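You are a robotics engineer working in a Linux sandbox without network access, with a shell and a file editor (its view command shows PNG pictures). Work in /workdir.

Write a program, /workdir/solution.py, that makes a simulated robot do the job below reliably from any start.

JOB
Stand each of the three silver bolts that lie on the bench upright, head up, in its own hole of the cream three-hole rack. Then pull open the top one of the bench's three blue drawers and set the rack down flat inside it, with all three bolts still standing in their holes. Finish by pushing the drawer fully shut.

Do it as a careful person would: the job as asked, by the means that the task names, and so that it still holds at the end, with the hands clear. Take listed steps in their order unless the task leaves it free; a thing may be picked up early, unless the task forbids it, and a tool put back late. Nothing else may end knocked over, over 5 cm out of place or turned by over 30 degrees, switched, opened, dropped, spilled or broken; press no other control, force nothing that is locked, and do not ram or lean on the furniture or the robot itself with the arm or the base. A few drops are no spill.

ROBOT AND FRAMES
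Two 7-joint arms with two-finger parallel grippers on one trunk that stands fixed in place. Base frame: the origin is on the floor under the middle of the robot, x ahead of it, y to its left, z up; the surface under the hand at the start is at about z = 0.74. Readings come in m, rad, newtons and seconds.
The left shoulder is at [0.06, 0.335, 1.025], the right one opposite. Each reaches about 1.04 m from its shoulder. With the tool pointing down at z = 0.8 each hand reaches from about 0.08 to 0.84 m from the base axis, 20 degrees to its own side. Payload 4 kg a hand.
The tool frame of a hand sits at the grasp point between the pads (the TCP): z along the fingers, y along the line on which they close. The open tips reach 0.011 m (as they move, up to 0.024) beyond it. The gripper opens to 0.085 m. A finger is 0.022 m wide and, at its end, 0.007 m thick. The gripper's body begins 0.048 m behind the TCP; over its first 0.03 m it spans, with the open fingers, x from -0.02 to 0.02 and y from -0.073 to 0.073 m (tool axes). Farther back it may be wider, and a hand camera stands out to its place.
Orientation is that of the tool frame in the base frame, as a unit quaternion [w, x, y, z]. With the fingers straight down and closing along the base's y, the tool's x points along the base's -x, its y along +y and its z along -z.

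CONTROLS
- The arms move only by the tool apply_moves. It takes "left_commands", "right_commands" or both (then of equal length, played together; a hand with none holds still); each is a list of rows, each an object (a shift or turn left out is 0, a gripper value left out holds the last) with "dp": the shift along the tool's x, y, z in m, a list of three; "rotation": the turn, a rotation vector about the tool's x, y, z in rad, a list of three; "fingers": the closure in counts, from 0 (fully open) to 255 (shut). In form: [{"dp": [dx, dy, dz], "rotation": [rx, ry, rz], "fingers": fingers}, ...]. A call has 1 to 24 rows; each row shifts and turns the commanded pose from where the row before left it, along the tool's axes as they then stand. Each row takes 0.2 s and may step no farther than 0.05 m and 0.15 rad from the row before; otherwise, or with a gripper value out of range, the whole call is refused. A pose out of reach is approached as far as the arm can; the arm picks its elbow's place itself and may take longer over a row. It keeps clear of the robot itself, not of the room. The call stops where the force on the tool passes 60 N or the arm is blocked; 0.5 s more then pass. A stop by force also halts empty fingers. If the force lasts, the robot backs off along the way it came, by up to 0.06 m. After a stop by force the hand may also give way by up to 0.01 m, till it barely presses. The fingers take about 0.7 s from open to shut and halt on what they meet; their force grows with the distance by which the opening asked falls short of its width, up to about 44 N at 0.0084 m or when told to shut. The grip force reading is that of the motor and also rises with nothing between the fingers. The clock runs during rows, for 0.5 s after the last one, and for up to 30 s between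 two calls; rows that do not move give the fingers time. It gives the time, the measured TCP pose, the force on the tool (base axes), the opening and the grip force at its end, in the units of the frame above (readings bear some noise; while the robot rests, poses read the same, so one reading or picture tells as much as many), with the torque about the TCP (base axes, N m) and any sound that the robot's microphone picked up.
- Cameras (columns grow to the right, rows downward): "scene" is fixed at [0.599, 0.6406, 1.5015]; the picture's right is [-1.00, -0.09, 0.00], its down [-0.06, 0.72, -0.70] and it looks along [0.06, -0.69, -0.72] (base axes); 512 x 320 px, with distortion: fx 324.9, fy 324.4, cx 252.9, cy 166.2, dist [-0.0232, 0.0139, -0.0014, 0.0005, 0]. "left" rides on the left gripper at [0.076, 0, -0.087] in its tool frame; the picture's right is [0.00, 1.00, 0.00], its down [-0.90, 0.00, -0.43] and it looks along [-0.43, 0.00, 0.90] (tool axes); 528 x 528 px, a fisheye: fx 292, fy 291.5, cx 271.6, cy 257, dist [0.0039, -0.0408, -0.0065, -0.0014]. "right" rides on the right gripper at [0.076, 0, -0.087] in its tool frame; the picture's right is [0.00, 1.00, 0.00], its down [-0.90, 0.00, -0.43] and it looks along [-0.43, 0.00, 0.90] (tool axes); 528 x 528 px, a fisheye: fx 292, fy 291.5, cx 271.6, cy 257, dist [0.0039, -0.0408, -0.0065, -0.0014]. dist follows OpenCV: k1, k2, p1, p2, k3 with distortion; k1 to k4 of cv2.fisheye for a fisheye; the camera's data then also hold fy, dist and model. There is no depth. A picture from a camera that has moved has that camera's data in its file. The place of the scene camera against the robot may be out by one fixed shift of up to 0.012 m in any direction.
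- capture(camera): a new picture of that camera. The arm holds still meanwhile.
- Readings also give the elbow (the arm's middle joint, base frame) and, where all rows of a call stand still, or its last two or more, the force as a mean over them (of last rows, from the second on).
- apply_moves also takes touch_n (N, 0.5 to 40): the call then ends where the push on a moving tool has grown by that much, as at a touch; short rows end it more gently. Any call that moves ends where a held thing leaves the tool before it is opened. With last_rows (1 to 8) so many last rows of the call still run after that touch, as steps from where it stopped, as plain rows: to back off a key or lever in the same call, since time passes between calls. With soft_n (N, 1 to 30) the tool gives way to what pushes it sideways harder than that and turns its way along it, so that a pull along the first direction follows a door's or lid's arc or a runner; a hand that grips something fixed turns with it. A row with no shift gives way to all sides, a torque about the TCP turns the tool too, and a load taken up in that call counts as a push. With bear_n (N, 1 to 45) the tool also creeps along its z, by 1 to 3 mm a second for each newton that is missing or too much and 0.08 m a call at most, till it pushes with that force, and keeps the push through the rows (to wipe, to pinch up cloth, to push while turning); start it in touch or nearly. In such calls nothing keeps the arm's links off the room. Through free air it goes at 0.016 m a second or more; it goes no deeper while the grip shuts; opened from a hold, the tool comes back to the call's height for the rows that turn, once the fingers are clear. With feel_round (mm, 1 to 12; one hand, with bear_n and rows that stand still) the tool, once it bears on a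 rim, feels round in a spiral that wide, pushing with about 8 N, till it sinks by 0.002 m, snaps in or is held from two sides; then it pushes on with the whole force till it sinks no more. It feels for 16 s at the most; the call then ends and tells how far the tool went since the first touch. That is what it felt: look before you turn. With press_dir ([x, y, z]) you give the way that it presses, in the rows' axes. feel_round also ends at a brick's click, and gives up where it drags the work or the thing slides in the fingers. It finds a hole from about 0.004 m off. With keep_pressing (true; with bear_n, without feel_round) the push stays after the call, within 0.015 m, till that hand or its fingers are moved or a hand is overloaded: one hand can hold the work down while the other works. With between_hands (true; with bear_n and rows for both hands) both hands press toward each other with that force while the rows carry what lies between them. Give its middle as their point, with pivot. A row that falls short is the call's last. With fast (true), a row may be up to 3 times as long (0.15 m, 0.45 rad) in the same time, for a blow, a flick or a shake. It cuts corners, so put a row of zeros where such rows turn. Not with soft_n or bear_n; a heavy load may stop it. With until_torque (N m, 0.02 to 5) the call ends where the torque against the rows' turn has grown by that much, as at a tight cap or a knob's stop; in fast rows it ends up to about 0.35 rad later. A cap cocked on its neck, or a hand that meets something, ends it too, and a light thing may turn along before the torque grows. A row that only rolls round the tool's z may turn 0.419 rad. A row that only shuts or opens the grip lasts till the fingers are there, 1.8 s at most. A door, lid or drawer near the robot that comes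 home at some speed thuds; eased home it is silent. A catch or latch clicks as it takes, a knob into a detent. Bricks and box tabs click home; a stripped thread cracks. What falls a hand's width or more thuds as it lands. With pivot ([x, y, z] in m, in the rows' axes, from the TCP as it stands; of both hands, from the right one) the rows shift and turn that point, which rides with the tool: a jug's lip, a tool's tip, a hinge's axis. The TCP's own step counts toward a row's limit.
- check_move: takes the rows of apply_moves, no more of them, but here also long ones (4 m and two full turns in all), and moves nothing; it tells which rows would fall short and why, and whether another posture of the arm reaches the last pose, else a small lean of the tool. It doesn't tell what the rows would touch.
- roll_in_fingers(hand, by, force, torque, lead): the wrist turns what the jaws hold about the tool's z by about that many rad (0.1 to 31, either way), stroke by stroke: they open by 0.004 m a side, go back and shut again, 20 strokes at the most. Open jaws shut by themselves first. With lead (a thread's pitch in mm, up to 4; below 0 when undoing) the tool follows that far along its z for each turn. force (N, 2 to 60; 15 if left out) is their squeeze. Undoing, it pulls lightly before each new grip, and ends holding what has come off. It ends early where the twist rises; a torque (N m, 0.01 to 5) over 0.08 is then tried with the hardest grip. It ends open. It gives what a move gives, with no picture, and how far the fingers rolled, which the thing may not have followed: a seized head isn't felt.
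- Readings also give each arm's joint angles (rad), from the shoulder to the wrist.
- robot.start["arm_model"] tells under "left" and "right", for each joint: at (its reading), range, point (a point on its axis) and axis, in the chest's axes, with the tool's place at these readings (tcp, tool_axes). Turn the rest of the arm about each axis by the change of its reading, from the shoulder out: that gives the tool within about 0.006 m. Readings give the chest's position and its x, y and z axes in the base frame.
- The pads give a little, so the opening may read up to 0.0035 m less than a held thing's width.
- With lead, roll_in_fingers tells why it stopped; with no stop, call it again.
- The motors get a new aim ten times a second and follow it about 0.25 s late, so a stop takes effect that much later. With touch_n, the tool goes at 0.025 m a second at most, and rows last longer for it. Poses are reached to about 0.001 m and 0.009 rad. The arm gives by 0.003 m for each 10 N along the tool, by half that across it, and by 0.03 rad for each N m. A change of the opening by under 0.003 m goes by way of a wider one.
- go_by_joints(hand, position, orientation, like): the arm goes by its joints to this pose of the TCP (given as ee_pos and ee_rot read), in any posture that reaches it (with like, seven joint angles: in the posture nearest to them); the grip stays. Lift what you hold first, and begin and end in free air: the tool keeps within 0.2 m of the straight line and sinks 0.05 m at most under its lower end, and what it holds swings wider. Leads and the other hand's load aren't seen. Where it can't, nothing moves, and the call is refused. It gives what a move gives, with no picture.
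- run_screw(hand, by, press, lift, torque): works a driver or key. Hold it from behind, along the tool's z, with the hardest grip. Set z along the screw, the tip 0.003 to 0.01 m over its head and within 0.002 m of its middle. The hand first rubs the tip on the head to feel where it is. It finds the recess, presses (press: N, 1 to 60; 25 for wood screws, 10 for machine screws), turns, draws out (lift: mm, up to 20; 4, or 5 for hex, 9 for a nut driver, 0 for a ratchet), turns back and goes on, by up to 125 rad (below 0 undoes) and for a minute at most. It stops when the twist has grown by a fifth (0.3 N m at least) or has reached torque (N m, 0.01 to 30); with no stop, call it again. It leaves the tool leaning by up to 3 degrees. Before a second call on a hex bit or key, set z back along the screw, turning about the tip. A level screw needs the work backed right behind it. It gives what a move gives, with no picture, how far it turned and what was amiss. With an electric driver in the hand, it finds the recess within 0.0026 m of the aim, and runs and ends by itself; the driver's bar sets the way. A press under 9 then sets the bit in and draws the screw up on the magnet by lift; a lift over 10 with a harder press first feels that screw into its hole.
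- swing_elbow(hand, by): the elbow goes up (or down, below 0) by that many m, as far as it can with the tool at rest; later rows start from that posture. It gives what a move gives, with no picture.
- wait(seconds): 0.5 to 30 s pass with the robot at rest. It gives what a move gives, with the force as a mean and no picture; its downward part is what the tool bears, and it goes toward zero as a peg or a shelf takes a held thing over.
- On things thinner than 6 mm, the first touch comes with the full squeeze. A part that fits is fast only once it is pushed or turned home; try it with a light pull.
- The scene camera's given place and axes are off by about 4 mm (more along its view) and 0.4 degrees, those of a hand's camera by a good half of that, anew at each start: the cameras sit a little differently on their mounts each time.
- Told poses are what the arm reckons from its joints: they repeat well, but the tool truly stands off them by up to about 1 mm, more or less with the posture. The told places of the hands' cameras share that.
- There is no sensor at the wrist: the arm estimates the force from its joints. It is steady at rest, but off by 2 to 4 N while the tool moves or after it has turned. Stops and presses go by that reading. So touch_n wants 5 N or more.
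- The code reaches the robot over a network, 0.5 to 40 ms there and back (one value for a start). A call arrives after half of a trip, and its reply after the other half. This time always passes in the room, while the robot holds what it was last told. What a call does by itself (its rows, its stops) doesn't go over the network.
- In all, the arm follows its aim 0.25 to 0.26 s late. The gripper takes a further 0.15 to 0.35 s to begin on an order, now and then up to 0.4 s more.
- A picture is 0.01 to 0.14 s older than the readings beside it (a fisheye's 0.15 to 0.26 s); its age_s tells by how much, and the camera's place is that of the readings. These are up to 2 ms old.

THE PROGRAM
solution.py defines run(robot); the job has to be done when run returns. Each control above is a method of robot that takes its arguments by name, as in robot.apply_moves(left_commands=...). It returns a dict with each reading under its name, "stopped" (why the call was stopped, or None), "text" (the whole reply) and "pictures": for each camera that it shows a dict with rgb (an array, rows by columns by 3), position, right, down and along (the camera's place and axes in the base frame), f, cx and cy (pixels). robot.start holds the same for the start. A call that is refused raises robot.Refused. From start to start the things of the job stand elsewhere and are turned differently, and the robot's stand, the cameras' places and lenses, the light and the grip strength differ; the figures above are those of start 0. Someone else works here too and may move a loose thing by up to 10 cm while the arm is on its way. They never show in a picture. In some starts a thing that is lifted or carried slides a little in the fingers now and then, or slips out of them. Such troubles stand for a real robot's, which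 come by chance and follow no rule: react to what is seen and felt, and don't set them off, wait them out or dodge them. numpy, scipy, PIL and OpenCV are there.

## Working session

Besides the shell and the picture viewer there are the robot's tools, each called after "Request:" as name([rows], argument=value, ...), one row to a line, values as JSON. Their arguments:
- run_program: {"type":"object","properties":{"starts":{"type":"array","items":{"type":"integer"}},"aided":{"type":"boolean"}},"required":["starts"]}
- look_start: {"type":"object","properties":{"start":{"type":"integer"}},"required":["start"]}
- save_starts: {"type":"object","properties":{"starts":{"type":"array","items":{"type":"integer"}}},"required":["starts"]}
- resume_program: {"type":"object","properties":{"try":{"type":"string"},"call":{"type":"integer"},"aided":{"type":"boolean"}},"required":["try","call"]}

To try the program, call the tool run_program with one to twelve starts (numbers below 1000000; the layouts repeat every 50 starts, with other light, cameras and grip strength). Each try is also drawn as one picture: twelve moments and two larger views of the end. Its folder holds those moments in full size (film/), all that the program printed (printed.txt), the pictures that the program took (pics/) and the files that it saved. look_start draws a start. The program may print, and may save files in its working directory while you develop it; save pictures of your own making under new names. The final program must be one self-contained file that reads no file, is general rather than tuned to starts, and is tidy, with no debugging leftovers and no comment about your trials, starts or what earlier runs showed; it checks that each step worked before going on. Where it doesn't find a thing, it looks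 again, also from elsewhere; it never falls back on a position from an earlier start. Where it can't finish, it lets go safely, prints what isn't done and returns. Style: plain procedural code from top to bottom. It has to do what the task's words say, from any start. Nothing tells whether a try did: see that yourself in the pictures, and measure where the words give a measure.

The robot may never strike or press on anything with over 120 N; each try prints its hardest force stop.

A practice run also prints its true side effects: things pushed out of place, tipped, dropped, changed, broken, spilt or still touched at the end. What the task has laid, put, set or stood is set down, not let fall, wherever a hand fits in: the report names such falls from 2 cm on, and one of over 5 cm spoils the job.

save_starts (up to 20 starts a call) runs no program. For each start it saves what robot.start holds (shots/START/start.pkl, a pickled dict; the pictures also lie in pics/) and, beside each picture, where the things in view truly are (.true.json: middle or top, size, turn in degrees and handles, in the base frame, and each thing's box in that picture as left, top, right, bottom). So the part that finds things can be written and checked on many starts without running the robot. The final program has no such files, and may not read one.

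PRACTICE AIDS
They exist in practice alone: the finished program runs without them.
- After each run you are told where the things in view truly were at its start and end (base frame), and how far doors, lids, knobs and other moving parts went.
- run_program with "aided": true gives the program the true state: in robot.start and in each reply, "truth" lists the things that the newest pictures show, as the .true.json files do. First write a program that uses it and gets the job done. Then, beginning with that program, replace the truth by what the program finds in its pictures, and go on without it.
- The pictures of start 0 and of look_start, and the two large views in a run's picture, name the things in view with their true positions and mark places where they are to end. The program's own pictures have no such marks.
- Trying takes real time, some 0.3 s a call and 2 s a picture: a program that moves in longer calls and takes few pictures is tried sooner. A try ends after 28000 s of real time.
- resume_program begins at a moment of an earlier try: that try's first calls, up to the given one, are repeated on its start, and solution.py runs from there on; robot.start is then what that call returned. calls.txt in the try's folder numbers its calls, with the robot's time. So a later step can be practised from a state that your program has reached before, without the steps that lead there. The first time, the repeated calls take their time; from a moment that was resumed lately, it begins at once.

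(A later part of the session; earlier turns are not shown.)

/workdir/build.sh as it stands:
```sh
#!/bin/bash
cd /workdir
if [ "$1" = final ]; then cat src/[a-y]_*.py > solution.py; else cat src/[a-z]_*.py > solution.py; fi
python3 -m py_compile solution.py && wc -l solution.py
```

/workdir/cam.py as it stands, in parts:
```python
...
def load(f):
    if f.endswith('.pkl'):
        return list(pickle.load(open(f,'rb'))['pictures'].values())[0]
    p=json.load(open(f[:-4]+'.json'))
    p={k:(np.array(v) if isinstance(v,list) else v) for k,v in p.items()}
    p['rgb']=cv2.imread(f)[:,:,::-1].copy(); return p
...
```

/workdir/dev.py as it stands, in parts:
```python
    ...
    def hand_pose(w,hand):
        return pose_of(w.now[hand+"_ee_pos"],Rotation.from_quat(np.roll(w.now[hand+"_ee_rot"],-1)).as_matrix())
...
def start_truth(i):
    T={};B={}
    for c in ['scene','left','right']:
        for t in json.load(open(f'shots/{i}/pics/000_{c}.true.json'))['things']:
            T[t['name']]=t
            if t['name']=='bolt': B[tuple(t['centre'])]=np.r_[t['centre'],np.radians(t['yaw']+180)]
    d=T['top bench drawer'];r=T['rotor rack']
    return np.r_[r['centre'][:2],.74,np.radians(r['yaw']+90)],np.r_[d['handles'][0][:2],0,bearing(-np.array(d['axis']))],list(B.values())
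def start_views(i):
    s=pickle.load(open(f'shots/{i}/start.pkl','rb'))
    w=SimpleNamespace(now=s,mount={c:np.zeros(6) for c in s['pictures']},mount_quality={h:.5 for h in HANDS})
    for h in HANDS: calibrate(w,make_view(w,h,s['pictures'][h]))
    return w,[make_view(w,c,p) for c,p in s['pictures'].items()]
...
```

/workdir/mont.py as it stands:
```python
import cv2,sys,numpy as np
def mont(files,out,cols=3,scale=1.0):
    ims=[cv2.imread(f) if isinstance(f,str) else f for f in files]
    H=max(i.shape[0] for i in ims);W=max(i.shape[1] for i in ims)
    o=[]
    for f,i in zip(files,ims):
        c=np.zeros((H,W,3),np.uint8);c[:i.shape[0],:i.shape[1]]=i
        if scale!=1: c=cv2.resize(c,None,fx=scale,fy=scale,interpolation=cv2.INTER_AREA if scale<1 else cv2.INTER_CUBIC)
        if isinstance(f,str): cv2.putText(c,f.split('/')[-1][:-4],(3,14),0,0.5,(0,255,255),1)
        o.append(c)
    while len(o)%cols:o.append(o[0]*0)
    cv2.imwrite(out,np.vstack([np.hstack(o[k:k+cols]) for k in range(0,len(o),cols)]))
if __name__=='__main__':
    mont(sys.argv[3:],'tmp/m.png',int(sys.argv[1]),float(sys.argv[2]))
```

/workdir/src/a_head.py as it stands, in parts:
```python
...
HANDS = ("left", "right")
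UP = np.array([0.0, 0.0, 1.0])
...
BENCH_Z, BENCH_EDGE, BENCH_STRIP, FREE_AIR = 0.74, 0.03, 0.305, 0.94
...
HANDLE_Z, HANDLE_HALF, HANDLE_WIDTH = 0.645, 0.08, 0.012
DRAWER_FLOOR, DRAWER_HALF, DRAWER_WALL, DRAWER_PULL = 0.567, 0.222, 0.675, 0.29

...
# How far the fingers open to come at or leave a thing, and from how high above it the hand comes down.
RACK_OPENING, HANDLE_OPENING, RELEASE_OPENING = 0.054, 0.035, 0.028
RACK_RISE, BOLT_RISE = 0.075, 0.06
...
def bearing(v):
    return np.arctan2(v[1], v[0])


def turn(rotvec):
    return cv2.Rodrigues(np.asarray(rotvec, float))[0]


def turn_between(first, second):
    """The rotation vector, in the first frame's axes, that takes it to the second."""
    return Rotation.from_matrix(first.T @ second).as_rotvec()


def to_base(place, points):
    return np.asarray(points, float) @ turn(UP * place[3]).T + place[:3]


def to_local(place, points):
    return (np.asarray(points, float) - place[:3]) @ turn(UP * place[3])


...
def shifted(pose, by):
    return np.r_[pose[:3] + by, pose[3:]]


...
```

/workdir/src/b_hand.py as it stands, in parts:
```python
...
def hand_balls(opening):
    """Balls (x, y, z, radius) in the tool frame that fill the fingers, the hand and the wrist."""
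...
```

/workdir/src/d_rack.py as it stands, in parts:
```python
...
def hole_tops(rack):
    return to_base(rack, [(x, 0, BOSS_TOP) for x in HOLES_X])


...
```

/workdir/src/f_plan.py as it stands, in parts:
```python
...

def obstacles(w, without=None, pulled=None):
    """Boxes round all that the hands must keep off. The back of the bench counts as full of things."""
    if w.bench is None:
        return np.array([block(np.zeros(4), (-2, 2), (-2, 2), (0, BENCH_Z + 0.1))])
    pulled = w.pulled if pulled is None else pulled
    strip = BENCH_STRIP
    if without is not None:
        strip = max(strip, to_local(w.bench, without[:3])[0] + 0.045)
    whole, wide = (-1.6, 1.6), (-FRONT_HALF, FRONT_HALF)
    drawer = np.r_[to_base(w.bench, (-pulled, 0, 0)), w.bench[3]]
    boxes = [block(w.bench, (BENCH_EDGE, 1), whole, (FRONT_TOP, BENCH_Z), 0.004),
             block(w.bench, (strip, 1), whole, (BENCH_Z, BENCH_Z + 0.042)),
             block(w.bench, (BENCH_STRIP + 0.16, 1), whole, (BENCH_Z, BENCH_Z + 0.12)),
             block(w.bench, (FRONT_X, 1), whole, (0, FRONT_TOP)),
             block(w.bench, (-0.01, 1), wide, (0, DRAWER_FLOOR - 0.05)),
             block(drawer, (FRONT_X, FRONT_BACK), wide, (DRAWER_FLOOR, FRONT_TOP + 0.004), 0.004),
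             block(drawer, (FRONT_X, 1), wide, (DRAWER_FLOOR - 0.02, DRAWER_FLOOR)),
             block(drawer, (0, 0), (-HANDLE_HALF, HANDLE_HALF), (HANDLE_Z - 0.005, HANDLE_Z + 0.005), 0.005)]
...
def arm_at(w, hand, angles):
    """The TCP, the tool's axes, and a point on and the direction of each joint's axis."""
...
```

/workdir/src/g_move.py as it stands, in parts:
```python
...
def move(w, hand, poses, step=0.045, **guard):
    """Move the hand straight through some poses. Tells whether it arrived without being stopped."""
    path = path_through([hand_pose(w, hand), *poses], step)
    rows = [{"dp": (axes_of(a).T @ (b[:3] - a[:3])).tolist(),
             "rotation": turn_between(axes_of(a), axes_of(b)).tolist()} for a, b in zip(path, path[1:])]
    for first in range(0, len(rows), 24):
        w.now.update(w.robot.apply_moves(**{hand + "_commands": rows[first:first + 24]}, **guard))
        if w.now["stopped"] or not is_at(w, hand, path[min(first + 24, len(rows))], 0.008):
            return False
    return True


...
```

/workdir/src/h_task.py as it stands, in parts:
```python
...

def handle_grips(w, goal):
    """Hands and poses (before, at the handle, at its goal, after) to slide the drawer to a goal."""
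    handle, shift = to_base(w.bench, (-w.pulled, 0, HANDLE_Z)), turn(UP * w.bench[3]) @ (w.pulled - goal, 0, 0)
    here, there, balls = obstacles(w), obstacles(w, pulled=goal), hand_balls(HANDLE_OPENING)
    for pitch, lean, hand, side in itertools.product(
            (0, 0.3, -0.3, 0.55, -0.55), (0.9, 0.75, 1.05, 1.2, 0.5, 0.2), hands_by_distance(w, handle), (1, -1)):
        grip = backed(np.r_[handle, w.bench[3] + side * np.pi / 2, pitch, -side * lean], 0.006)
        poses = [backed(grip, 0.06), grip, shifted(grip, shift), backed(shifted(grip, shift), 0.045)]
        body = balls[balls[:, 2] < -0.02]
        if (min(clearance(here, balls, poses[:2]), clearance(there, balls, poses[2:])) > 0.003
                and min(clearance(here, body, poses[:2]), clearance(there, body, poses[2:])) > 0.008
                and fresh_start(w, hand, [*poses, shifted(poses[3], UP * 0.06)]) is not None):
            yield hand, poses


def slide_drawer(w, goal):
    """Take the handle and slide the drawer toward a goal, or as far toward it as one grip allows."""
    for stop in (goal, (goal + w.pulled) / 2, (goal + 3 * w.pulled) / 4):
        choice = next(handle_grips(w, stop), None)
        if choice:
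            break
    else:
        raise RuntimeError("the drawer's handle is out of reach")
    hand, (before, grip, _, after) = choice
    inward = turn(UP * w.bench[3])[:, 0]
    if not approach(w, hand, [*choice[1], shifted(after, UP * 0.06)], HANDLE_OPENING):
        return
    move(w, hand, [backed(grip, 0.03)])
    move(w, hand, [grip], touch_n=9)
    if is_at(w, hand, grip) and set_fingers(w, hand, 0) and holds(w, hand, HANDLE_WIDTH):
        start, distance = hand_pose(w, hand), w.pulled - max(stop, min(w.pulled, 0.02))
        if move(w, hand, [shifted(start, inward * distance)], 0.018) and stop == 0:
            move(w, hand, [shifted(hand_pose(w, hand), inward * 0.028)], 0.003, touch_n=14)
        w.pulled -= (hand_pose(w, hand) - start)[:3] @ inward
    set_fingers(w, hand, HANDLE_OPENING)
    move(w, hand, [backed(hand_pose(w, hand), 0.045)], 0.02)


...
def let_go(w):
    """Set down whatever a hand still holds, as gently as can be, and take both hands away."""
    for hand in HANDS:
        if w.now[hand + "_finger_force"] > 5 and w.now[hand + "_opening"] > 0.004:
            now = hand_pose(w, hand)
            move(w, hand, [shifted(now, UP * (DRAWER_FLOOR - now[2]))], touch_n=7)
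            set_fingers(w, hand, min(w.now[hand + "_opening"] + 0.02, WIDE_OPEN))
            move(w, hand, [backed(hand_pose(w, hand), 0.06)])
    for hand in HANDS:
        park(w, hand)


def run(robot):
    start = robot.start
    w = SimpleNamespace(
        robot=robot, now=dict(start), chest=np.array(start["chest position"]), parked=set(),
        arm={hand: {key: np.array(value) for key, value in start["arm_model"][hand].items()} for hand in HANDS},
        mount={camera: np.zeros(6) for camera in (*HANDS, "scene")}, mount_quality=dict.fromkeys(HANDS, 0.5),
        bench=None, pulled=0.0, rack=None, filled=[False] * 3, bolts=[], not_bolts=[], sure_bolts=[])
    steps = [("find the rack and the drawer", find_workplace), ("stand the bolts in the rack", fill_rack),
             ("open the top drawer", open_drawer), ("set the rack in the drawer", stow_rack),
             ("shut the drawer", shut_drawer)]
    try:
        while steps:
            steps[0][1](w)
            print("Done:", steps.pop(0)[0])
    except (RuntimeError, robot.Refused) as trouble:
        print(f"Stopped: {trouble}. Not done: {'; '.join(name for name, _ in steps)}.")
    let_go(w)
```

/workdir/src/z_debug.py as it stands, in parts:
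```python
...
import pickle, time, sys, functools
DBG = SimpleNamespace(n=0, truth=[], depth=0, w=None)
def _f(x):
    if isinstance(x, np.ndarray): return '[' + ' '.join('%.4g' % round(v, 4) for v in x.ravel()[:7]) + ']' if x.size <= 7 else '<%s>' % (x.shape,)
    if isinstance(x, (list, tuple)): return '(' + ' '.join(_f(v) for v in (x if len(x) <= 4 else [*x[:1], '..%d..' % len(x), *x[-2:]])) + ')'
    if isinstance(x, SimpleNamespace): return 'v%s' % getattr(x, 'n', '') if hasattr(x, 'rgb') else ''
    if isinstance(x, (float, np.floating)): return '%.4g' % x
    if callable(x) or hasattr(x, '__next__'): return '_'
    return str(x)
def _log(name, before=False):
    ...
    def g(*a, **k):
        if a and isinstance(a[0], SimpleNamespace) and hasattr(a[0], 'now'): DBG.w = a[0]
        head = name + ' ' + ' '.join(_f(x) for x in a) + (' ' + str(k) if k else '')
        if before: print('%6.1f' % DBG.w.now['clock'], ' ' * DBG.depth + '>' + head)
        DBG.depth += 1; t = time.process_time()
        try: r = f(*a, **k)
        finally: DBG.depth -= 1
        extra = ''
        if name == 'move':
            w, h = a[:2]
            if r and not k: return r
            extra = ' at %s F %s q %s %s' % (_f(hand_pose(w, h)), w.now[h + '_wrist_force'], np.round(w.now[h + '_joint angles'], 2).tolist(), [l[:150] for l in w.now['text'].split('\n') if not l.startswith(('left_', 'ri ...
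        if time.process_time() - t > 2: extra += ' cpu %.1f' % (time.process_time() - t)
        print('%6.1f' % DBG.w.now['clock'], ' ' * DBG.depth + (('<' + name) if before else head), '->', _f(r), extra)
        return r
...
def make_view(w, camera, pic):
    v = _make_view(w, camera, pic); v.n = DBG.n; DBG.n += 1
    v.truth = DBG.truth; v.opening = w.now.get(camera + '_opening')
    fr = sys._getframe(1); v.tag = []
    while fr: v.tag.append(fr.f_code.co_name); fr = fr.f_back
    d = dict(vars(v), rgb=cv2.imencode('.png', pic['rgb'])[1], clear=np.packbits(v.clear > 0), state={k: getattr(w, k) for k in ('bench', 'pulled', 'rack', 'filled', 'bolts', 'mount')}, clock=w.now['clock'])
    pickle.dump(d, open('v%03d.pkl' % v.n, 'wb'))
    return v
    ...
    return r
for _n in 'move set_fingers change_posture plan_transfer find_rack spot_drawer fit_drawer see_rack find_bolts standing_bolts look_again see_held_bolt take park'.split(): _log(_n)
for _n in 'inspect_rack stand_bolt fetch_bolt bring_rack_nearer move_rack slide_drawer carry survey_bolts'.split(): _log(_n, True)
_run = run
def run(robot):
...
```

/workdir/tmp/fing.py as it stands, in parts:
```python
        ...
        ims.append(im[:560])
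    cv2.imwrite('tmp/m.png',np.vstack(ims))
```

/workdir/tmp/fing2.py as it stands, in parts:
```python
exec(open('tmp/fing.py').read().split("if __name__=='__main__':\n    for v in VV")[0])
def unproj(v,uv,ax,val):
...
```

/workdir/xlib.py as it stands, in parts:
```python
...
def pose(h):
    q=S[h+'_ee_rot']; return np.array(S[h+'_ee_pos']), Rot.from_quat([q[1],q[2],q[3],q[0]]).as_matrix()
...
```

```bash
cd /workdir && sed -i 's/    v = _make_view(w, camera, pic); v.n = DBG.n; DBG.n += 1/    DBG.w = w; v = _make_view(w, camera, pic); v.n = DBG.n; DBG.n += 1/' src/z_debug.py && cat > fake.py <<'E'
"""Kinematic stand-in robot for planner tests.  usage: fake.py [-v] [-rSEED] starts..."""
import os; os.environ['OMP_NUM_THREADS']=os.environ['OPENBLAS_NUM_THREADS']='1'
exec(open('/workdir/dev.py').read())
import functools, collections, traceback, warnings
warnings.filterwarnings('ignore')
V='-v' in sys.argv
SEED=next((int(a[2:]) for a in sys.argv if a.startswith('-r')),None)
class Refused(Exception): pass
def T_of(p,A): T=np.eye(4);T[:3,:3]=A;T[:3,3]=p;return T
def T_place(p): return T_of(p[:3],turn(UP*p[3]))
def place_T(T): return np.r_[T[:3,3],bearing(T[:3,0])]
class Fake:
    Refused=Refused
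    def __init__(s,i):
        s.start=pickle.load(open(f'shots/{i}/start.pkl','rb'))
        rack,s.bench,bolts=start_truth(i)
        rng=np.random.default_rng(i+1000*(SEED or 0))
        def ok(b,others):
            l=to_local(rack,b[:3]); return max(abs(l[0])-.125,abs(l[1])-.045)>.04 and all(np.linalg.norm(b[:2]-o[:2])>.065 for o in others)
        if SEED is not None:
            rack=np.r_[to_base(s.bench,(rng.uniform(.11,.235),rng.uniform(-.28,.17),.74)),rng.uniform(0,6.3)]; bolts=[]
        while len(bolts)<3:
            b=np.r_[to_base(s.bench,(rng.uniform(.05,.265),rng.uniform(-.47,.05),.7485)),rng.uniform(0,6.3)]
            if ok(b,bolts) and np.linalg.norm(b[:2])<1.0: bolts.append(b)
        s.obj={'rack':T_place(rack),**{k:T_place(np.r_[b[:2],.7485,b[3]]) for k,b in enumerate(bolts)}}
        s.w=SimpleNamespace(chest=np.array(s.start['chest position']),arm={h:{k:np.array(v) for k,v in s.start['arm_model'][h].items()} for h in HANDS})
        s.q={h:np.array(s.start[h+'_joint angles']) for h in HANDS}; s.op=dict.fromkeys(HANDS,.0852); s.held=dict.fromkeys(HANDS)
        s.clock=0; s.pulled=0; s.inhole={}; s.n=collections.Counter(); s.high=0
    def T(s,h): p,A,_,_=arm_at(s.w,h,s.q[h]); return T_of(p,A)
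    def ik(s,h,T):
        q=s.q[h].copy(); L=s.w.arm[h]['range']
        for _ in range(12):
            p,A,P,D=arm_at(s.w,h,q); e=np.r_[T[:3,3]-p,np.cross(A.T,T[:3,:3].T).sum(0)/2]
            if abs(e).max()<1e-4: break
            J=np.c_[np.cross(D,p-P),D]; q=np.clip(q+J@np.linalg.solve(J.T@J+1e-4*np.eye(6),e),L[:,0],L[:,1])
        s.q[h]=q
    def reply(s,stopped=None):
        r=dict(stopped=stopped,text='',clock=s.clock)
        for h in HANDS:
            T=s.T(h); r.update({h+'_ee_pos':T[:3,3],h+'_ee_rot':np.roll(Rotation.from_matrix(T[:3,:3]).as_quat(),1),h+'_opening':s.op[h],h+'_finger_force':40*(s.held[h] is not None),h+'_joint angles':s.q[h].tolist(),h+'_wrist_force':[0,0,0]})
        return r
    def wait(s,seconds): s.clock+=seconds; return s.reply()
    def capture(s,camera): s.n['pic']+=1; return dict(pictures={camera:None},text='')
    def go_by_joints(s,hand,position,orientation,like):
        s.n['gbj'+'H'*(s.held[hand] is not None)]+=1; s.clock+=9; s.q[hand]=np.array(like); s.ik(hand,T_of(position,Rotation.from_quat(np.roll(orientation,-1)).as_matrix())); s.follow(hand); return s.reply()
    def follow(s,h):
        if s.held[h] is None: return
        k,G=s.held[h]; T=s.T(h)@G
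        if k=='handle':
            s.pulled=-to_local(s.bench,T[:3,3])[0]; return s.pulled<0
        s.obj[k]=T; l=to_local(s.bench,T[:3,3])
        if k!='rack': s.high=max(s.high,l[2]-.74); s.n['offbench']+=int(l[0]<.03)
        return l[2]<(.7485 if k!='rack' else .74 if l[0]>.03 else DRAWER_FLOOR)
    def apply_moves(s,touch_n=None,**k):
        (h,rows),=[(a[:-9],b) for a,b in k.items() if a.endswith('_commands')]; s.clock+=.5; s.n['calls']+=1
        assert 1<=len(rows)<=24
        T=s.T(h)
        for r in rows:
            s.clock+=.2; assert np.linalg.norm(r.get('dp',0))<=.05 and np.linalg.norm(r.get('rotation',0))<=.15
            T=T@T_of(r.get('dp',0),turn(r.get('rotation',[0,0,0]))); s.ik(h,T)
            if s.follow(h) and touch_n: return s.reply('touch')
            if 'fingers' in r:
                s.clock+=.7; s.op[h]=.0853*(1-r['fingers']/255)
                if r['fingers']==255:
                    c={**{k:v for k,v in s.obj.items() if k not in s.inhole.values()},'handle':T_place(np.r_[to_base(s.bench,(-s.pulled,0,HANDLE_Z)),0])}
                    k=min(c,key=lambda k:np.linalg.norm(c[k][:3,3]-T[:3,3]))
                    if np.linalg.norm(c[k][:3,3]-T[:3,3])<.06:
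                        s.held[h]=(k,np.linalg.inv(s.T(h))@c[k]); s.op[h]={'handle':.0115,'rack':.037}.get(k,.0097 if abs(c[k][:3,0]@T[:3,1])<.7 else .057)
                elif s.held[h]:
                    k=s.held[h][0]; s.held[h]=None
                    if isinstance(k,int) and s.obj[k][2,0]>.9:
                        d=np.linalg.norm((hole_tops(s.rack())-s.obj[k][:3,3])[:,:2],axis=1); assert d.min()<.003,d; s.inhole[d.argmin()]=k
        return s.reply()
    def rack(s): p=place_T(s.obj['rack']); p[2]=.74 if p[2]>.7 else DRAWER_FLOOR; return p
def make_view(w,camera,picture): return SimpleNamespace(camera=camera,pose=hand_pose(w,camera) if camera in HANDS else None)
def remounted(v,m): return v
def calibrate(w,v): pass
def find_rack(*a): return R.rack()
def fit_rack(*a): return R.rack(),1
def spot_drawer(*a): return R.bench.copy()
def fit_drawer(*a): return np.r_[to_base(R.bench,(-max(R.pulled,0),0,0)),R.bench[3]]
def find_bolts(w,view,*a): return [np.r_[T[:2,3],.7485,bearing(T[:3,0])] for k,T in R.obj.items() if k!='rack' and k not in R.inhole.values() and np.linalg.norm(T[:2,3]-view.pose[:2])<.45]
def standing_bolts(v,r): return [k in R.inhole for k in range(3)]
def see_held_bolt(v,held): return held
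if os.path.exists('fake_extra.py'): exec(open('fake_extra.py').read())
def _f(x):
    if isinstance(x, np.ndarray): return '[' + ' '.join('%.3g' % round(v, 3) for v in x.ravel()[:7]) + ']' if x.size <= 7 else '<%s>' % (x.shape,)
    if isinstance(x, (list, tuple)): return '(' + ' '.join(_f(v) for v in (x if len(x) <= 4 else [*x[:1], '..%d..' % len(x), *x[-2:]])) + ')'
    if isinstance(x, SimpleNamespace) or callable(x) or hasattr(x, '__next__'): return ''
    return '%.3g'%x if isinstance(x,float) else str(x)
def _log(n):
    f=globals()[n]
    def g(*a,**k):
        if V and n not in('move','change_posture'): print('%.0f >'%R.clock,n,*map(_f,a))
        t=time.process_time(); r=f(*a,**k)
        if n!='move': R.n[n[:9]]+=1
        elif not r and not k: R.n['SHORT']+=1
        if V and (n!='move' or (not r and not k)): print('%.0f <'%R.clock,n,*(map(_f,a) if n in('move','change_posture') else ()),_f(r),'cpu %.1f'%(time.process_time()-t))
        return r
    globals()[n]=g
for n in 'move change_posture stand_bolt fetch_bolt bring_rack_nearer move_rack slide_drawer'.split(): _log(n)
import io,contextlib
if __name__=='__main__':
  for i in [int(a) for a in sys.argv[1:] if a.isdigit()]:
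    R=Fake(i); t=time.process_time(); o=io.StringIO()
    try:
        with contextlib.redirect_stdout(sys.stdout if V else o): run(R)
    except Exception: traceback.print_exc()
    good=len(R.inhole)==3 and R.rack()[2]<.7 and R.pulled<.003
    print(i,'OK ' if good else 'BAD','t%.0f cpu%.0f hi%.2f'%(R.clock,time.process_time()-t,R.high),' '.join(f'{k}={v}' for k,v in sorted(R.n.items()) if v and (k,v) not in(('stand_bol',3),('slide_dra',2),('move_rack',1)) and k not in('calls','pic','change_po')),[l[9:50] for l in o.getvalue().split('\n') if 'Stopped' in l] or '',flush=True)
E
timeout 550 python3 fake.py -v 4
```

```text
18 < change_posture  left ([0.508 0.026 0.742 0 0.97 0]) True cpu 0.0
Done: find the rack and the drawer
22 > stand_bolt  right [0.722 -0.168 0.748 -2.63] [0.713 -0.173 0.768 -2.63 -0.26 0] 0.032
49 < stand_bolt None cpu 0.3
53 > stand_bolt  right [0.732 -0.066 0.748 -2.2] [0.726 -0.074 0.768 -2.2 -0.26 0] 0.032
80 < stand_bolt None cpu 0.3
84 > stand_bolt  right [0.808 -0.273 0.748 -1.97] [0.804 -0.282 0.768 -1.97 -0.26 0] 0.032
112 < stand_bolt None cpu 0.3
Done: stand the bolts in the rack
117 > slide_drawer  0.29
134 < change_posture  left ([0.595 0.1 0.686 1.57 0 -0.9] ..5.. [0.462 0.1 0.677 1.57 0 -0.9] [0.462 0.1 0.737 1.57 0 -0.9]) True cpu 0.1
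142 < slide_drawer None cpu 4.4
142 > slide_drawer  0.29
153 < change_posture  left ([0.339 0.72 1 0.95 0.2 0]) True cpu 0.0
165 < change_posture  right ([0.45 0.1 0.686 1.57 0 -0.9] ..5.. [0.39 0.1 0.677 1.57 0 -0.9] [0.39 0.1 0.737 1.57 0 -0.9]) True cpu 0.1
172 < slide_drawer None cpu 3.7
172 > slide_drawer  0.29
179 < slide_drawer None cpu 3.1
179 > slide_drawer  0.29
186 < slide_drawer None cpu 4.9
186 > slide_drawer  0.29
Stopped: the drawer's handle is out of reach. Not done: open the top drawer; set the rack in the drawer; shut the drawer.
4 BAD t191 cpu24 hi0.11 gbj=4 offbench=34 slide_dra=4 
```

```bash
cd /workdir && python3 - <<'E'
p='src/h_task.py'; s=open(p).read()
s=s.replace("(0.9, 0.75, 1.05, 1.2, 0.5, 0.2)","(0.9, 0.75, 1.05, 1.2, 0.6)")
open(p,'w').write(s)
p='src/a_head.py'; s=open(p).read()
s=s.replace("0.675, 0.29","0.675, 0.26").replace("0.054, 0.035, 0.028","0.054, 0.032, 0.028")
open(p,'w').write(s)
E
cat > fk.sh <<'E'
#!/bin/bash
(timeout 570 python3 fake.py $@ $(seq 0 2 39) > tmp/f0.txt 2>&1 &  timeout 570 python3 fake.py $@ $(seq 1 2 39) > tmp/f1.txt 2>&1; wait); cat tmp/f0.txt tmp/f1.txt | sort -n > tmp/f.txt
E
chmod +x fk.sh; ./fk.sh; cat tmp/f.txt
```

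```text
                                                                                ^^^^^^^^^^^^
                                                                                ^^^^^^^^^^^^
                                                                                ^^^^^^^^^^^^
                                                                                ^^^^^^^^^^^^
                                                                                ^^^^^^^^^^^^
                                                             ~~~^^^
                                                             ~~~^^^
                                                             ~~~^^^
                                                             ~~~^^^
                                                             ~~~^^^
                             ~^^^^^^^^
                             ~^^^^^^^^
                             ~^^^^^^^^
                             ~^^^^^^^^
                             ~^^^^^^^^
                 ~~~~~~~~~~~~~~~~~~~^^^^^^^^^^^^^^^^^^^^^^^^^^^^^^^^^^^^^^^^^^^^^^^
                 ~~~~~~~~~~~~~~~~~~~^^^^^^^^^^^^^^^^^^^^^^^^^^^^^^^^^^^^^^^^^^^^^^^
                 ~~~~~~~~~~~~~~~~~~~^^^^^^^^^^^^^^^^^^^^^^^^^^^^^^^^^^^^^^^^^^^^^^^
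                 ~~~~~~~~~~~~~~~~~~~^^^^^^^^^^^^^^^^^^^^^^^^^^^^^^^^^^^^^^^^^^^^^^^
                 ~~~~~~~~~~~~~~~~~~~^^^^^^^^^^^^^^^^^^^^^^^^^^^^^^^^^^^^^^^^^^^^^^^
    d=np.linalg.norm((hole_tops(s.rack())-s.obj[k][:3,3])[:,:2],axis=1); assert d.min()<.003,d; s.inhole[d.argmin()]=k
    d=np.linalg.norm((hole_tops(s.rack())-s.obj[k][:3,3])[:,:2],axis=1); assert d.min()<.003,d; s.inhole[d.argmin()]=k
    d=np.linalg.norm((hole_tops(s.rack())-s.obj[k][:3,3])[:,:2],axis=1); assert d.min()<.003,d; s.inhole[d.argmin()]=k
    d=np.linalg.norm((hole_tops(s.rack())-s.obj[k][:3,3])[:,:2],axis=1); assert d.min()<.003,d; s.inhole[d.argmin()]=k
    d=np.linalg.norm((hole_tops(s.rack())-s.obj[k][:3,3])[:,:2],axis=1); assert d.min()<.003,d; s.inhole[d.argmin()]=k
    hand = work_on_a_bolt(w)
    hand = work_on_a_bolt(w)
    hand = work_on_a_bolt(w)
    hand = work_on_a_bolt(w)
    hand = work_on_a_bolt(w)
    set_fingers(w, hand, RELEASE_OPENING)
    set_fingers(w, hand, RELEASE_OPENING)
    set_fingers(w, hand, RELEASE_OPENING)
    set_fingers(w, hand, RELEASE_OPENING)
    set_fingers(w, hand, RELEASE_OPENING)
    stand_bolt(w, hand, bolt, grip, opening)
    stand_bolt(w, hand, bolt, grip, opening)
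    stand_bolt(w, hand, bolt, grip, opening)
    stand_bolt(w, hand, bolt, grip, opening)
    stand_bolt(w, hand, bolt, grip, opening)
    steps[0][1](w)
    steps[0][1](w)
    steps[0][1](w)
    steps[0][1](w)
    steps[0][1](w)
    t=time.process_time(); r=f(*a,**k)
    t=time.process_time(); r=f(*a,**k)
    t=time.process_time(); r=f(*a,**k)
    t=time.process_time(); r=f(*a,**k)
    t=time.process_time(); r=f(*a,**k)
    w.now.update(w.robot.apply_moves(**{hand + "_commands": [{"fingers": counts}]}))
    w.now.update(w.robot.apply_moves(**{hand + "_commands": [{"fingers": counts}]}))
    w.now.update(w.robot.apply_moves(**{hand + "_commands": [{"fingers": counts}]}))
    w.now.update(w.robot.apply_moves(**{hand + "_commands": [{"fingers": counts}]}))
    w.now.update(w.robot.apply_moves(**{hand + "_commands": [{"fingers": counts}]}))
    with contextlib.redirect_stdout(sys.stdout if V else o): run(R)
    with contextlib.redirect_stdout(sys.stdout if V else o): run(R)
    with contextlib.redirect_stdout(sys.stdout if V else o): run(R)
    with contextlib.redirect_stdout(sys.stdout if V else o): run(R)
    with contextlib.redirect_stdout(sys.stdout if V else o): run(R)
    ~~~~~~~~~~^^^^^^^^^^^^^^^^^^^^^^^^^^^^^^
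    ~~~~~~~~~~^^^^^^^^^^^^^^^^^^^^^^^^^^^^^^
    ~~~~~~~~~~^^^^^^^^^^^^^^^^^^^^^^^^^^^^^^
    ~~~~~~~~~~^^^^^^^^^^^^^^^^^^^^^^^^^^^^^^
    ~~~~~~~~~~^^^^^^^^^^^^^^^^^^^^^^^^^^^^^^
    ~~~~~~~~~~~^^^
    ~~~~~~~~~~~^^^
    ~~~~~~~~~~~^^^
    ~~~~~~~~~~~^^^
    ~~~~~~~~~~~^^^
    ~~~~~~~~~~~^^^^^^^^^^^^^^^^^^^^^^^^^^
    ~~~~~~~~~~~^^^^^^^^^^^^^^^^^^^^^^^^^^
    ~~~~~~~~~~~^^^^^^^^^^^^^^^^^^^^^^^^^^
    ~~~~~~~~~~~^^^^^^^^^^^^^^^^^^^^^^^^^^
    ~~~~~~~~~~~^^^^^^^^^^^^^^^^^^^^^^^^^^
  File "/workdir/fake.py", line 107, in <module>
  File "/workdir/fake.py", line 107, in <module>
  File "/workdir/fake.py", line 107, in <module>
  File "/workdir/fake.py", line 107, in <module>
  File "/workdir/fake.py", line 107, in <module>
  File "/workdir/fake.py", line 72, in apply_moves
  File "/workdir/fake.py", line 72, in apply_moves
  File "/workdir/fake.py", line 72, in apply_moves
  File "/workdir/fake.py", line 72, in apply_moves
  File "/workdir/fake.py", line 72, in apply_moves
  File "/workdir/fake.py", line 95, in g
  File "/workdir/fake.py", line 95, in g
  File "/workdir/fake.py", line 95, in g
  File "/workdir/fake.py", line 95, in g
  File "/workdir/fake.py", line 95, in g
  File "/workdir/src/g_move.py", line 38, in set_fingers
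  File "/workdir/src/g_move.py", line 38, in set_fingers
  File "/workdir/src/g_move.py", line 38, in set_fingers
  File "/workdir/src/g_move.py", line 38, in set_fingers
  File "/workdir/src/g_move.py", line 38, in set_fingers
  File "/workdir/src/h_task.py", line 342, in stand_bolt
  File "/workdir/src/h_task.py", line 342, in stand_bolt
  File "/workdir/src/h_task.py", line 342, in stand_bolt
  File "/workdir/src/h_task.py", line 342, in stand_bolt
  File "/workdir/src/h_task.py", line 342, in stand_bolt
  File "/workdir/src/h_task.py", line 415, in work_on_a_bolt
  File "/workdir/src/h_task.py", line 415, in work_on_a_bolt
  File "/workdir/src/h_task.py", line 415, in work_on_a_bolt
  File "/workdir/src/h_task.py", line 415, in work_on_a_bolt
  File "/workdir/src/h_task.py", line 415, in work_on_a_bolt
  File "/workdir/src/h_task.py", line 435, in fill_rack
  File "/workdir/src/h_task.py", line 435, in fill_rack
  File "/workdir/src/h_task.py", line 435, in fill_rack
  File "/workdir/src/h_task.py", line 435, in fill_rack
  File "/workdir/src/h_task.py", line 435, in fill_rack
  File "/workdir/src/h_task.py", line 565, in run
  File "/workdir/src/h_task.py", line 565, in run
  File "/workdir/src/h_task.py", line 565, in run
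  File "/workdir/src/h_task.py", line 565, in run
  File "/workdir/src/h_task.py", line 565, in run
0 BAD t195 cpu3 hi0.11 fetch_bol=1 gbj=2 ["the drawer's handle is out of reach. Not "]
AssertionError: [0.00397414 0.08180464 0.1667879 ]
AssertionError: [0.00397619 0.08325345 0.16821553]
AssertionError: [0.00400594 0.08498248 0.16993527]
AssertionError: [0.08160997 0.00393896 0.08843553]
AssertionError: [0.16625009 0.08125545 0.00397538]
Traceback (most recent call last):
Traceback (most recent call last):
Traceback (most recent call last):
Traceback (most recent call last):
Traceback (most recent call last):
1 BAD t197 cpu4 hi0.11 gbj=3 offbench=5 ["the drawer's handle is out of reach. Not "]
2 BAD t181 cpu4 hi0.11 bring_rac=1 move_rack=2 ["the drawer's handle is out of reach. Not "]
3 BAD t186 cpu3 hi0.11 gbj=5 ["the drawer's handle is out of reach. Not "]
4 OK  t202 cpu2 hi0.11 gbj=2 offbench=34 
5 OK  t195 cpu2 hi0.11 bring_rac=1 move_rack=2 
6 BAD t115 cpu1 hi0.11 fetch_bol=1 stand_bol=2 
7 BAD t165 cpu2 hi0.11  ["the drawer's handle is out of reach. Not "]
8 OK  t214 cpu2 hi0.11 bring_rac=1 fetch_bol=1 gbj=1 move_rack=2 
9 BAD t174 cpu2 hi0.11  ["the drawer's handle is out of reach. Not "]
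10 BAD t160 cpu2 hi0.11 gbj=1 offbench=26 ["the drawer's handle is out of reach. Not "]
11 BAD t151 cpu2 hi0.11 gbj=2 ["the drawer's handle is out of reach. Not "]
12 BAD t149 cpu2 hi0.11  ["the drawer's handle is out of reach. Not "]
13 BAD t108 cpu1 hi0.11 fetch_bol=1 stand_bol=2 
14 OK  t188 cpu2 hi0.11 bring_rac=1 move_rack=2 
15 BAD t170 cpu3 hi0.11 gbj=1 ["the drawer's handle is out of reach. Not "]
16 BAD t184 cpu3 hi0.11 offbench=3 slide_dra=4 ["the drawer's handle is out of reach. Not "]
17 BAD t169 cpu3 hi0.11  ["the drawer's handle is out of reach. Not "]
18 BAD t185 cpu3 hi0.11 gbj=2 ["the drawer's handle is out of reach. Not "]
19 OK  t217 cpu2 hi0.11 bring_rac=1 fetch_bol=1 gbj=2 move_rack=2 
20 BAD t170 cpu2 hi0.11 gbj=1 ["the drawer's handle is out of reach. Not "]
21 OK  t163 cpu2 hi0.11 gbj=1 
22 BAD t169 cpu3 hi0.11 offbench=18 ["the drawer's handle is out of reach. Not "]
23 BAD t155 cpu2 hi0.11  ["the drawer's handle is out of reach. Not "]
24 BAD t157 cpu2 hi0.11 gbj=2 ["the drawer's handle is out of reach. Not "]
25 BAD t159 cpu2 hi0.11 gbj=1 ["the drawer's handle is out of reach. Not "]
26 BAD t176 cpu2 hi0.11 gbj=2 ["the drawer's handle is out of reach. Not "]
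27 BAD t147 cpu2 hi0.11 gbj=1 ["the drawer's handle is out of reach. Not "]
28 BAD t152 cpu2 hi0.11 fetch_bol=2 stand_bol=2 
29 OK  t204 cpu3 hi0.11 bring_rac=1 gbj=1 move_rack=2 
30 BAD t179 cpu2 hi0.11 fetch_bol=1 gbj=2 ["the drawer's handle is out of reach. Not "]
31 OK  t216 cpu3 hi0.11 bring_rac=1 gbj=3 move_rack=2 offbench=5 
32 BAD t181 cpu3 hi0.11 gbj=3 ["the drawer's handle is out of reach. Not "]
33 OK  t187 cpu2 hi0.11 fetch_bol=1 gbj=1 
34 BAD t109 cpu1 hi0.11 fetch_bol=1 offbench=7 stand_bol=2 
35 BAD t90 cpu1 hi0.11 fetch_bol=1 gbj=1 stand_bol=1 
36 BAD t171 cpu2 hi0.11 gbj=1 ["the drawer's handle is out of reach. Not "]
37 OK  t199 cpu2 hi0.11 bring_rac=1 move_rack=2 offbench=20 
38 BAD t209 cpu3 hi0.11 fetch_bol=1 gbj=2 ["the drawer's handle is out of reach. Not "]
39 BAD t176 cpu3 hi0.11 gbj=2 ["the drawer's handle is out of reach. Not "]
```

```bash
cd /workdir && python3 - <<'E'
p='src/h_task.py'; s=open(p).read()
s=s.replace("""    here, there, balls = obstacles(w), obstacles(w, pulled=goal), hand_balls(HANDLE_OPENING)
""","""    here, there, balls = obstacles(w), obstacles(slid(w, goal)), hand_balls(HANDLE_OPENING)
""")
s=s.replace('''def handle_grips(w, goal):''','''def slid(w, pulled):
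    """The state of things with the drawer, and the rack if it is inside, pulled out by another length."""
    shift = turn(UP * w.bench[3]) @ (w.pulled - pulled, 0, 0) * (w.rack[2] < BENCH_Z)
    return SimpleNamespace(**{**vars(w), "pulled": pulled, "rack": shifted(w.rack, shift)})


def handle_grips(w, goal):''')
s=s.replace("""        w.pulled -= (hand_pose(w, hand) - start)[:3] @ inward
""","""        vars(w).update(vars(slid(w, w.pulled - (hand_pose(w, hand) - start)[:3] @ inward)))
""")
open(p,'w').write(s)
p='src/f_plan.py'; s=open(p).read()
s=s.replace("def obstacles(w, without=None, pulled=None):","def obstacles(w, without=None):").replace("    pulled = w.pulled if pulled is None else pulled\n","").replace("(-pulled, 0, 0)","(-w.pulled, 0, 0)")
open(p,'w').write(s)
p='fake.py'; s=open(p).read()
s=s.replace("""                    k=s.held[h][0]; s.held[h]=None
""","""                    k=s.held[h][0]; s.held[h]=None
                    if k=='rack': s.obj[k]=T_place(s.rack())
                    if isinstance(k,int) and s.obj[k][2,0]<.9: s.obj[k][2,3]=.7485
""")
s=s.replace("except Exception: traceback.print_exc()","except Exception as e: traceback.print_exc() if V else print(i,'EXC',repr(e)[:100],[(f.name,f.lineno) for f in traceback.extract_tb(e.__traceback__)][-3:])")
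open(p,'w').write(s)
E
./fk.sh; cat tmp/f.txt
```

```text
0 OK  t204 cpu2 hi0.11 fetch_bol=1 gbj=2 
1 OK  t211 cpu4 hi0.11 gbj=4 offbench=5 
2 OK  t194 cpu3 hi0.11 bring_rac=1 move_rack=2 
3 OK  t203 cpu3 hi0.11 gbj=6 
4 OK  t202 cpu3 hi0.11 gbj=2 offbench=34 
5 OK  t195 cpu2 hi0.11 bring_rac=1 move_rack=2 
6 OK  t208 cpu3 hi0.11 fetch_bol=1 gbj=2 
7 OK  t175 cpu2 hi0.11  
8 OK  t215 cpu3 hi0.11 bring_rac=1 fetch_bol=1 gbj=1 move_rack=2 
9 OK  t184 cpu2 hi0.11  
10 OK  t174 cpu2 hi0.11 gbj=1 offbench=26 
11 OK  t153 cpu2 hi0.11 gbj=1 
12 OK  t163 cpu2 hi0.11  
13 OK  t189 cpu2 hi0.11 fetch_bol=1 
14 OK  t188 cpu2 hi0.11 bring_rac=1 move_rack=2 
15 OK  t180 cpu2 hi0.11 gbj=1 
16 OK  t178 cpu2 hi0.11 offbench=3 
17 OK  t179 cpu2 hi0.11  
18 OK  t205 cpu3 hi0.11 gbj=4 
19 OK  t210 cpu2 hi0.11 bring_rac=1 fetch_bol=1 gbj=1 move_rack=2 
20 OK  t188 cpu2 hi0.11 gbj=2 
21 OK  t171 cpu2 hi0.11 gbj=2 
22 OK  t179 cpu3 hi0.11 offbench=18 
23 OK  t165 cpu2 hi0.11  
24 OK  t166 cpu2 hi0.11 gbj=2 
25 OK  t177 cpu2 hi0.11 gbj=2 
26 OK  t186 cpu2 hi0.11 gbj=2 
27 OK  t157 cpu1 hi0.11 gbj=1 
28 OK  t251 cpu3 hi0.11 fetch_bol=2 gbj=3 
29 OK  t212 cpu3 hi0.11 bring_rac=1 gbj=2 move_rack=2 
30 OK  t189 cpu2 hi0.11 fetch_bol=1 gbj=2 
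31 OK  t217 cpu3 hi0.11 bring_rac=1 gbj=3 move_rack=2 offbench=5 
32 OK  t190 cpu2 hi0.11 gbj=3 
33 OK  t187 cpu2 hi0.11 fetch_bol=1 gbj=1 
34 OK  t219 cpu3 hi0.11 bring_rac=1 fetch_bol=1 gbj=1 move_rack=2 offbench=7 
35 OK  t222 cpu3 hi0.11 fetch_bol=2 gbj=3 
36 OK  t190 cpu3 hi0.11 gbj=2 
37 OK  t199 cpu2 hi0.11 bring_rac=1 move_rack=2 offbench=20 
38 OK  t219 cpu3 hi0.11 fetch_bol=1 gbj=2 
39 OK  t185 cpu3 hi0.11 gbj=2 
```

```bash
cd /workdir && python3 - <<'E'
p='src/z_debug.py'; s=open(p).read()
s=s.replace("DBG = SimpleNamespace(","""import builtins
_LOG = open('log.txt', 'w')
def print(*a, **k):
    builtins.print(*a, **k, file=_LOG, flush=True)
    if a and str(a[0]).startswith(('Stopped', 'real')): builtins.print(*a, **k)
DBG = SimpleNamespace(""",1)
open(p,'w').write(s)
E
./build.sh
```

```text
1362 solution.py
```

Request:
run_program(starts=[7], aided=true)

```text
start 7: the program ran to its end; ended at 830 s after 684 calls; force stops 0; side effects: none; picture: runs/008_start7/film.png
truly, at the start (base frame, m): bolt middle [0.791, -0.067, 0.749], turned -2.0 degrees; first rack hole top [0.995, -0.05, 0.748], turned 125.0 degrees; bolt middle [0.622, -0.332, 0.749], turned 88.0 degrees; second rack hole top [0.925, -0.099, 0.748], turned 125.0 degrees; bolt middle [0.523, -0.308, 0.749], turned -65.0 degrees; third rack hole top [0.855, -0.148, 0.748], turned 125.0 degrees; top bench drawer middle [0.892, -0.114, 0.604], slid to 0.0 (shut 0.0, open 0.42); rotor rack middle [0.925, -0.099, 0.76], turned 125.0 degrees
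truly, at the end (base frame, m): bolt middle [0.791, -0.067, 0.749], turned -2.0 degrees; first rack hole top [0.995, -0.05, 0.748], turned 125.0 degrees; bolt middle [0.622, -0.332, 0.749], turned 88.0 degrees; second rack hole top [0.925, -0.099, 0.748], turned 125.0 degrees; bolt middle [0.516, -0.313, 0.749], turned -85.0 degrees; third rack hole top [0.855, -0.148, 0.748], turned 125.0 degrees; top bench drawer middle [0.892, -0.114, 0.604], slid to 0.0 (shut 0.0, open 0.42); rotor rack middle [0.925, -0.099, 0.76], turned 125.0 degrees; ball bearing middle [0.569, -0.626, 0.745], turned -1.0 degrees; end shield middle [0.513, -0.909, 0.755], turned 133.0 degrees; ball bearing middle [0.407, -0.965, 0.745], turned 60.0 degrees; wound stator middle [0.661, -0.803, 0.793], turned -116.0 degrees; ball bearing middle [0.64, -0.633, 0.745], turned 131.0 degrees; tester power switch middle [0.389, -1.075, 0.803], turned to 0.0 degrees (shut 0.0, open 90.0)
truly, parts that move: top bench drawer slides from 0 (shut) to 420 (open) mm: 0 at the start, 0 to 0 on the way, 0 at the end; tester power switch turns from 0 (shut) to 90 (open) degrees: 0 at the start, 0 to 0 on the way, 0 at the end; kitchen scale tare button slides from 0 (shut) to 2 (open) mm: -0 at the start, -0 to -0 on the way, -0 at the end; middle bench drawer slides from 0 (shut) to 420 (open) mm: 0 at the start, 0 to 0 on the way, 0 at the end
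Stopped: the bolts would not go into their holes. Not done: stand the bolts in the rack; open the top drawer; set the rack in the drawer; shut the drawer.
real 1677 cpu 92
```

```bash
cd /workdir; ls runs/008_start7 | head -8; head -60 runs/008_start7/log.txt | cut -c1-260
```

```text
calls.txt
film
film.png
log.txt
pics
printed.txt
solution.py
v000.pkl
   0.0 find_rack (v2 v3 v4) (0.6 0 0.74) 1 -> [0.9298 -0.0977 0.74 0.6054] 
   0.0 spot_drawer (v2 v3 v4) [0.9298 -0.0977 0.74 0.6054] -> [0.7396 0.0436 0 -0.8047] 
   9.7 park  right -> None 
   9.7 set_fingers  left 0.0853 -> 0.0853 
       DRAWERERR v5 [0.9278 -4.991] -0.0 0.0
  15.5 fit_drawer v5 [0.7396 0.0436 0 -0.8047] True -> [0.7429 0.0412 -0 -0.7854] 
Done: find the rack and the drawer
  15.5 >inspect_rack  right
  19.7  park  left -> None 
  19.7  set_fingers  right 0.0853 -> 0.0853 
  25.3   find_rack (v6) [0.9298 -0.0977 0.74 0.6054] 0.4 (0 1 2) -> [0.9233 -0.0981 0.74 0.6078] 
       RACKERR v6 True [-1.661 0.9285] -0.2 0 [0.925, -0.099, 0.76]
  25.3  see_rack  v6 0.4 -> True 
  25.3  standing_bolts v6 [0.9233 -0.0981 0.74 0.6078] -> (False False False) 
  25.3 <inspect_rack -> v6 
  25.3 >survey_bolts  v6
  25.3  find_bolts  v6 -> ([0.791 -0.067 0.7485 3.107] [0.622 -0.332 0.7485 4.678] [0.523 -0.308 0.7485 2.007]) 
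  25.3 <survey_bolts -> None 
  25.3 >stand_bolt  right [0.523 -0.308 0.7485 2.007] [0.5188 -0.2989 0.7675 2.007 -0.26 0] 0.032
  25.3  park  left -> None 
  27.1  set_fingers  right 0.032 -> 0.032 
  31.8   find_bolts  v7 [0.523 -0.308 0.7485 2.007] -> ([0.791 -0.067 0.7485 3.107] [0.622 -0.332 0.7485 4.678] [0.523 -0.308 0.7485 2.007]) 
  31.8  look_again  right [0.523 -0.308 0.7485 2.007] -> [0.523 -0.308 0.7485 2.007] 
  34.5   move  right ([0.5188 -0.2989 0.7675 2.007 -0.26 0]) {'touch_n': 7} -> True  at [0.5186 -0.2989 0.7672 2.002 -0.256 -0.0021] F [-0.3, 0.0, 1.2] q [-0.09, 0.8, -0.48, 1.87, 0.97, 0.74, 0.94] []
  35.6   set_fingers  right 0 -> 0.0097 
  35.6  take  right [0.5188 -0.2989 0.7675 2.007 -0.26 0] 0.01 -> True 
       HELD v8 true [-4.812 -1.035 19.6] 90 94 est [-5.042 20.65] -0.1
  42.0  see_held_bolt v8 [-0.0331 0.028 1.315] -> [-0.0331 0.028 1.315] 
  42.0   find_rack (v8) [0.9233 -0.0981 0.74 0.6078] 0.25 (0 1 2) -> None 
       RACKERR v8 False [-1.661 0.9285] -0.2 0 [0.925, -0.099, 0.76]
  42.0  see_rack  v8 -> False 
  43.5   find_rack (v9) [0.9233 -0.0981 0.74 0.6078] 0.4 (0 1 2) -> [0.9256 -0.1052 0.74 0.6128] 
       RACKERR v9 True [0.6363 -6.182] 0.1 0 [0.925, -0.099, 0.76]
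  43.5  see_rack  v9 0.4 -> True 
       HELD v10 true [-5.002 -1.028 20.46] 90 95 est [-5.042 20.65] -0.1
  45.8  see_held_bolt v10 [-0.0331 0.028 1.315] -> [-0.0331 0.028 1.315] 
  45.8   find_rack (v10) [0.9256 -0.1052 0.74 0.6128] 0.25 (0 1 2) -> None 
       RACKERR v10 False [0.6363 -6.182] 0.1 0 [0.925, -0.099, 0.76]
  45.8  see_rack  v10 -> False 
  47.4   find_rack (v11) [0.9256 -0.1052 0.74 0.6128] 0.4 (0 1 2) -> [0.9256 -0.1051 0.74 0.6117] 
       RACKERR v11 True [0.5788 -6.064] 0.0 0 [0.925, -0.099, 0.76]
  47.4  see_rack  v11 0.4 -> True 
       HELD v12 true [-4.881 -0.9998 20.53] 90 95 est [-5.042 20.65] -0.1
  49.6  see_held_bolt v12 [-0.0331 0.028 1.315] -> [-0.0331 0.028 1.315] 
  49.6   find_rack (v12) [0.9256 -0.1051 0.74 0.6117] 0.25 (0 1 2) -> None 
       RACKERR v12 False [0.5788 -6.064] 0.0 0 [0.925, -0.099, 0.76]
  49.6  see_rack  v12 -> False 
  51.2   find_rack (v13) [0.9256 -0.1051 0.74 0.6117] 0.4 (0 1 2) -> [0.9256 -0.105 0.74 0.6125] 
       RACKERR v13 True [0.5539 -6.04] 0.1 0 [0.925, -0.099, 0.76]
  51.2  see_rack  v13 0.4 -> True 
       HELD v14 true [-4.905 -1.028 20.43] 90 95 est [-5.042 20.65] -0.1
  53.5  see_held_bolt v14 [-0.0331 0.028 1.315] -> [-0.0331 0.028 1.315] 
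  53.5   find_rack (v14) [0.9256 -0.105 0.74 0.6125] 0.25 (0 1 2) -> None 
       RACKERR v14 False [0.5539 -6.04] 0.1 0 [0.925, -0.099, 0.76]
  53.5  see_rack  v14 -> False 
  55.1   find_rack (v15) [0.9256 -0.105 0.74 0.6125] 0.4 (0 1 2) -> [0.9255 -0.1051 0.74 0.6111] 
       RACKERR v15 True [0.4646 -6.113] 0.0 0 [0.925, -0.099, 0.76]
  55.1  see_rack  v15 0.4 -> True 
       HELD v16 true [-4.905 -1.028 20.43] 90 95 est [-5.042 20.65] -0.1
  57.4  see_held_bolt v16 [-0.0331 0.028 1.315] -> [-0.0331 0.028 1.315] 
```

```bash
cd /workdir && cat >> dev.py <<'E'
def load_view(f):
    d=pickle.load(open(f,'rb')); d['rgb']=cv2.imdecode(d['rgb'],1).astype(np.float32)
    d['clear']=np.unpackbits(d['clear'])[:d['rgb'].shape[0]*d['rgb'].shape[1]].reshape(d['rgb'].shape[:2]).astype(np.float32)
    v=SimpleNamespace(**d); v.w=SimpleNamespace(**v.state); v.file=f; return v
def rv(run,n): return load_view(glob.glob('/workdir/runs/%03d_*/v%03d.pkl'%(run,n))[0])
def bgr(v): return np.ascontiguousarray(v.rgb[...,::-1]).astype(np.uint8)
def true_rack(v):
    for t in v.truth:
        if t['name']=='rotor rack' and 'centre' in t: return np.r_[t['centre'][:2],t['centre'][2]-.02,np.radians(t['yaw']+90)]
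E
cat > show.py <<'E'
exec(open('/workdir/dev.py').read())
cols,scale=int(sys.argv[1]),float(sys.argv[2]); ims=[]
for a in sys.argv[3:]:
    r,ns=a.split(':')
    for n in ns.split(','):
        v=rv(int(r),int(n)); im=bgr(v); cv2.putText(im,f'{r}:{n} {v.tag[1] if v.tag[0]=="picture" else ""}',(3,18),0,.6,(0,255,255),1); ims.append(im)
mont(ims,'tmp/m.png',cols,scale)
E
python3 show.py 2 1 8:5,6,7,8; ls runs/008_start7/*.pkl | wc -l
```

```text
198
```

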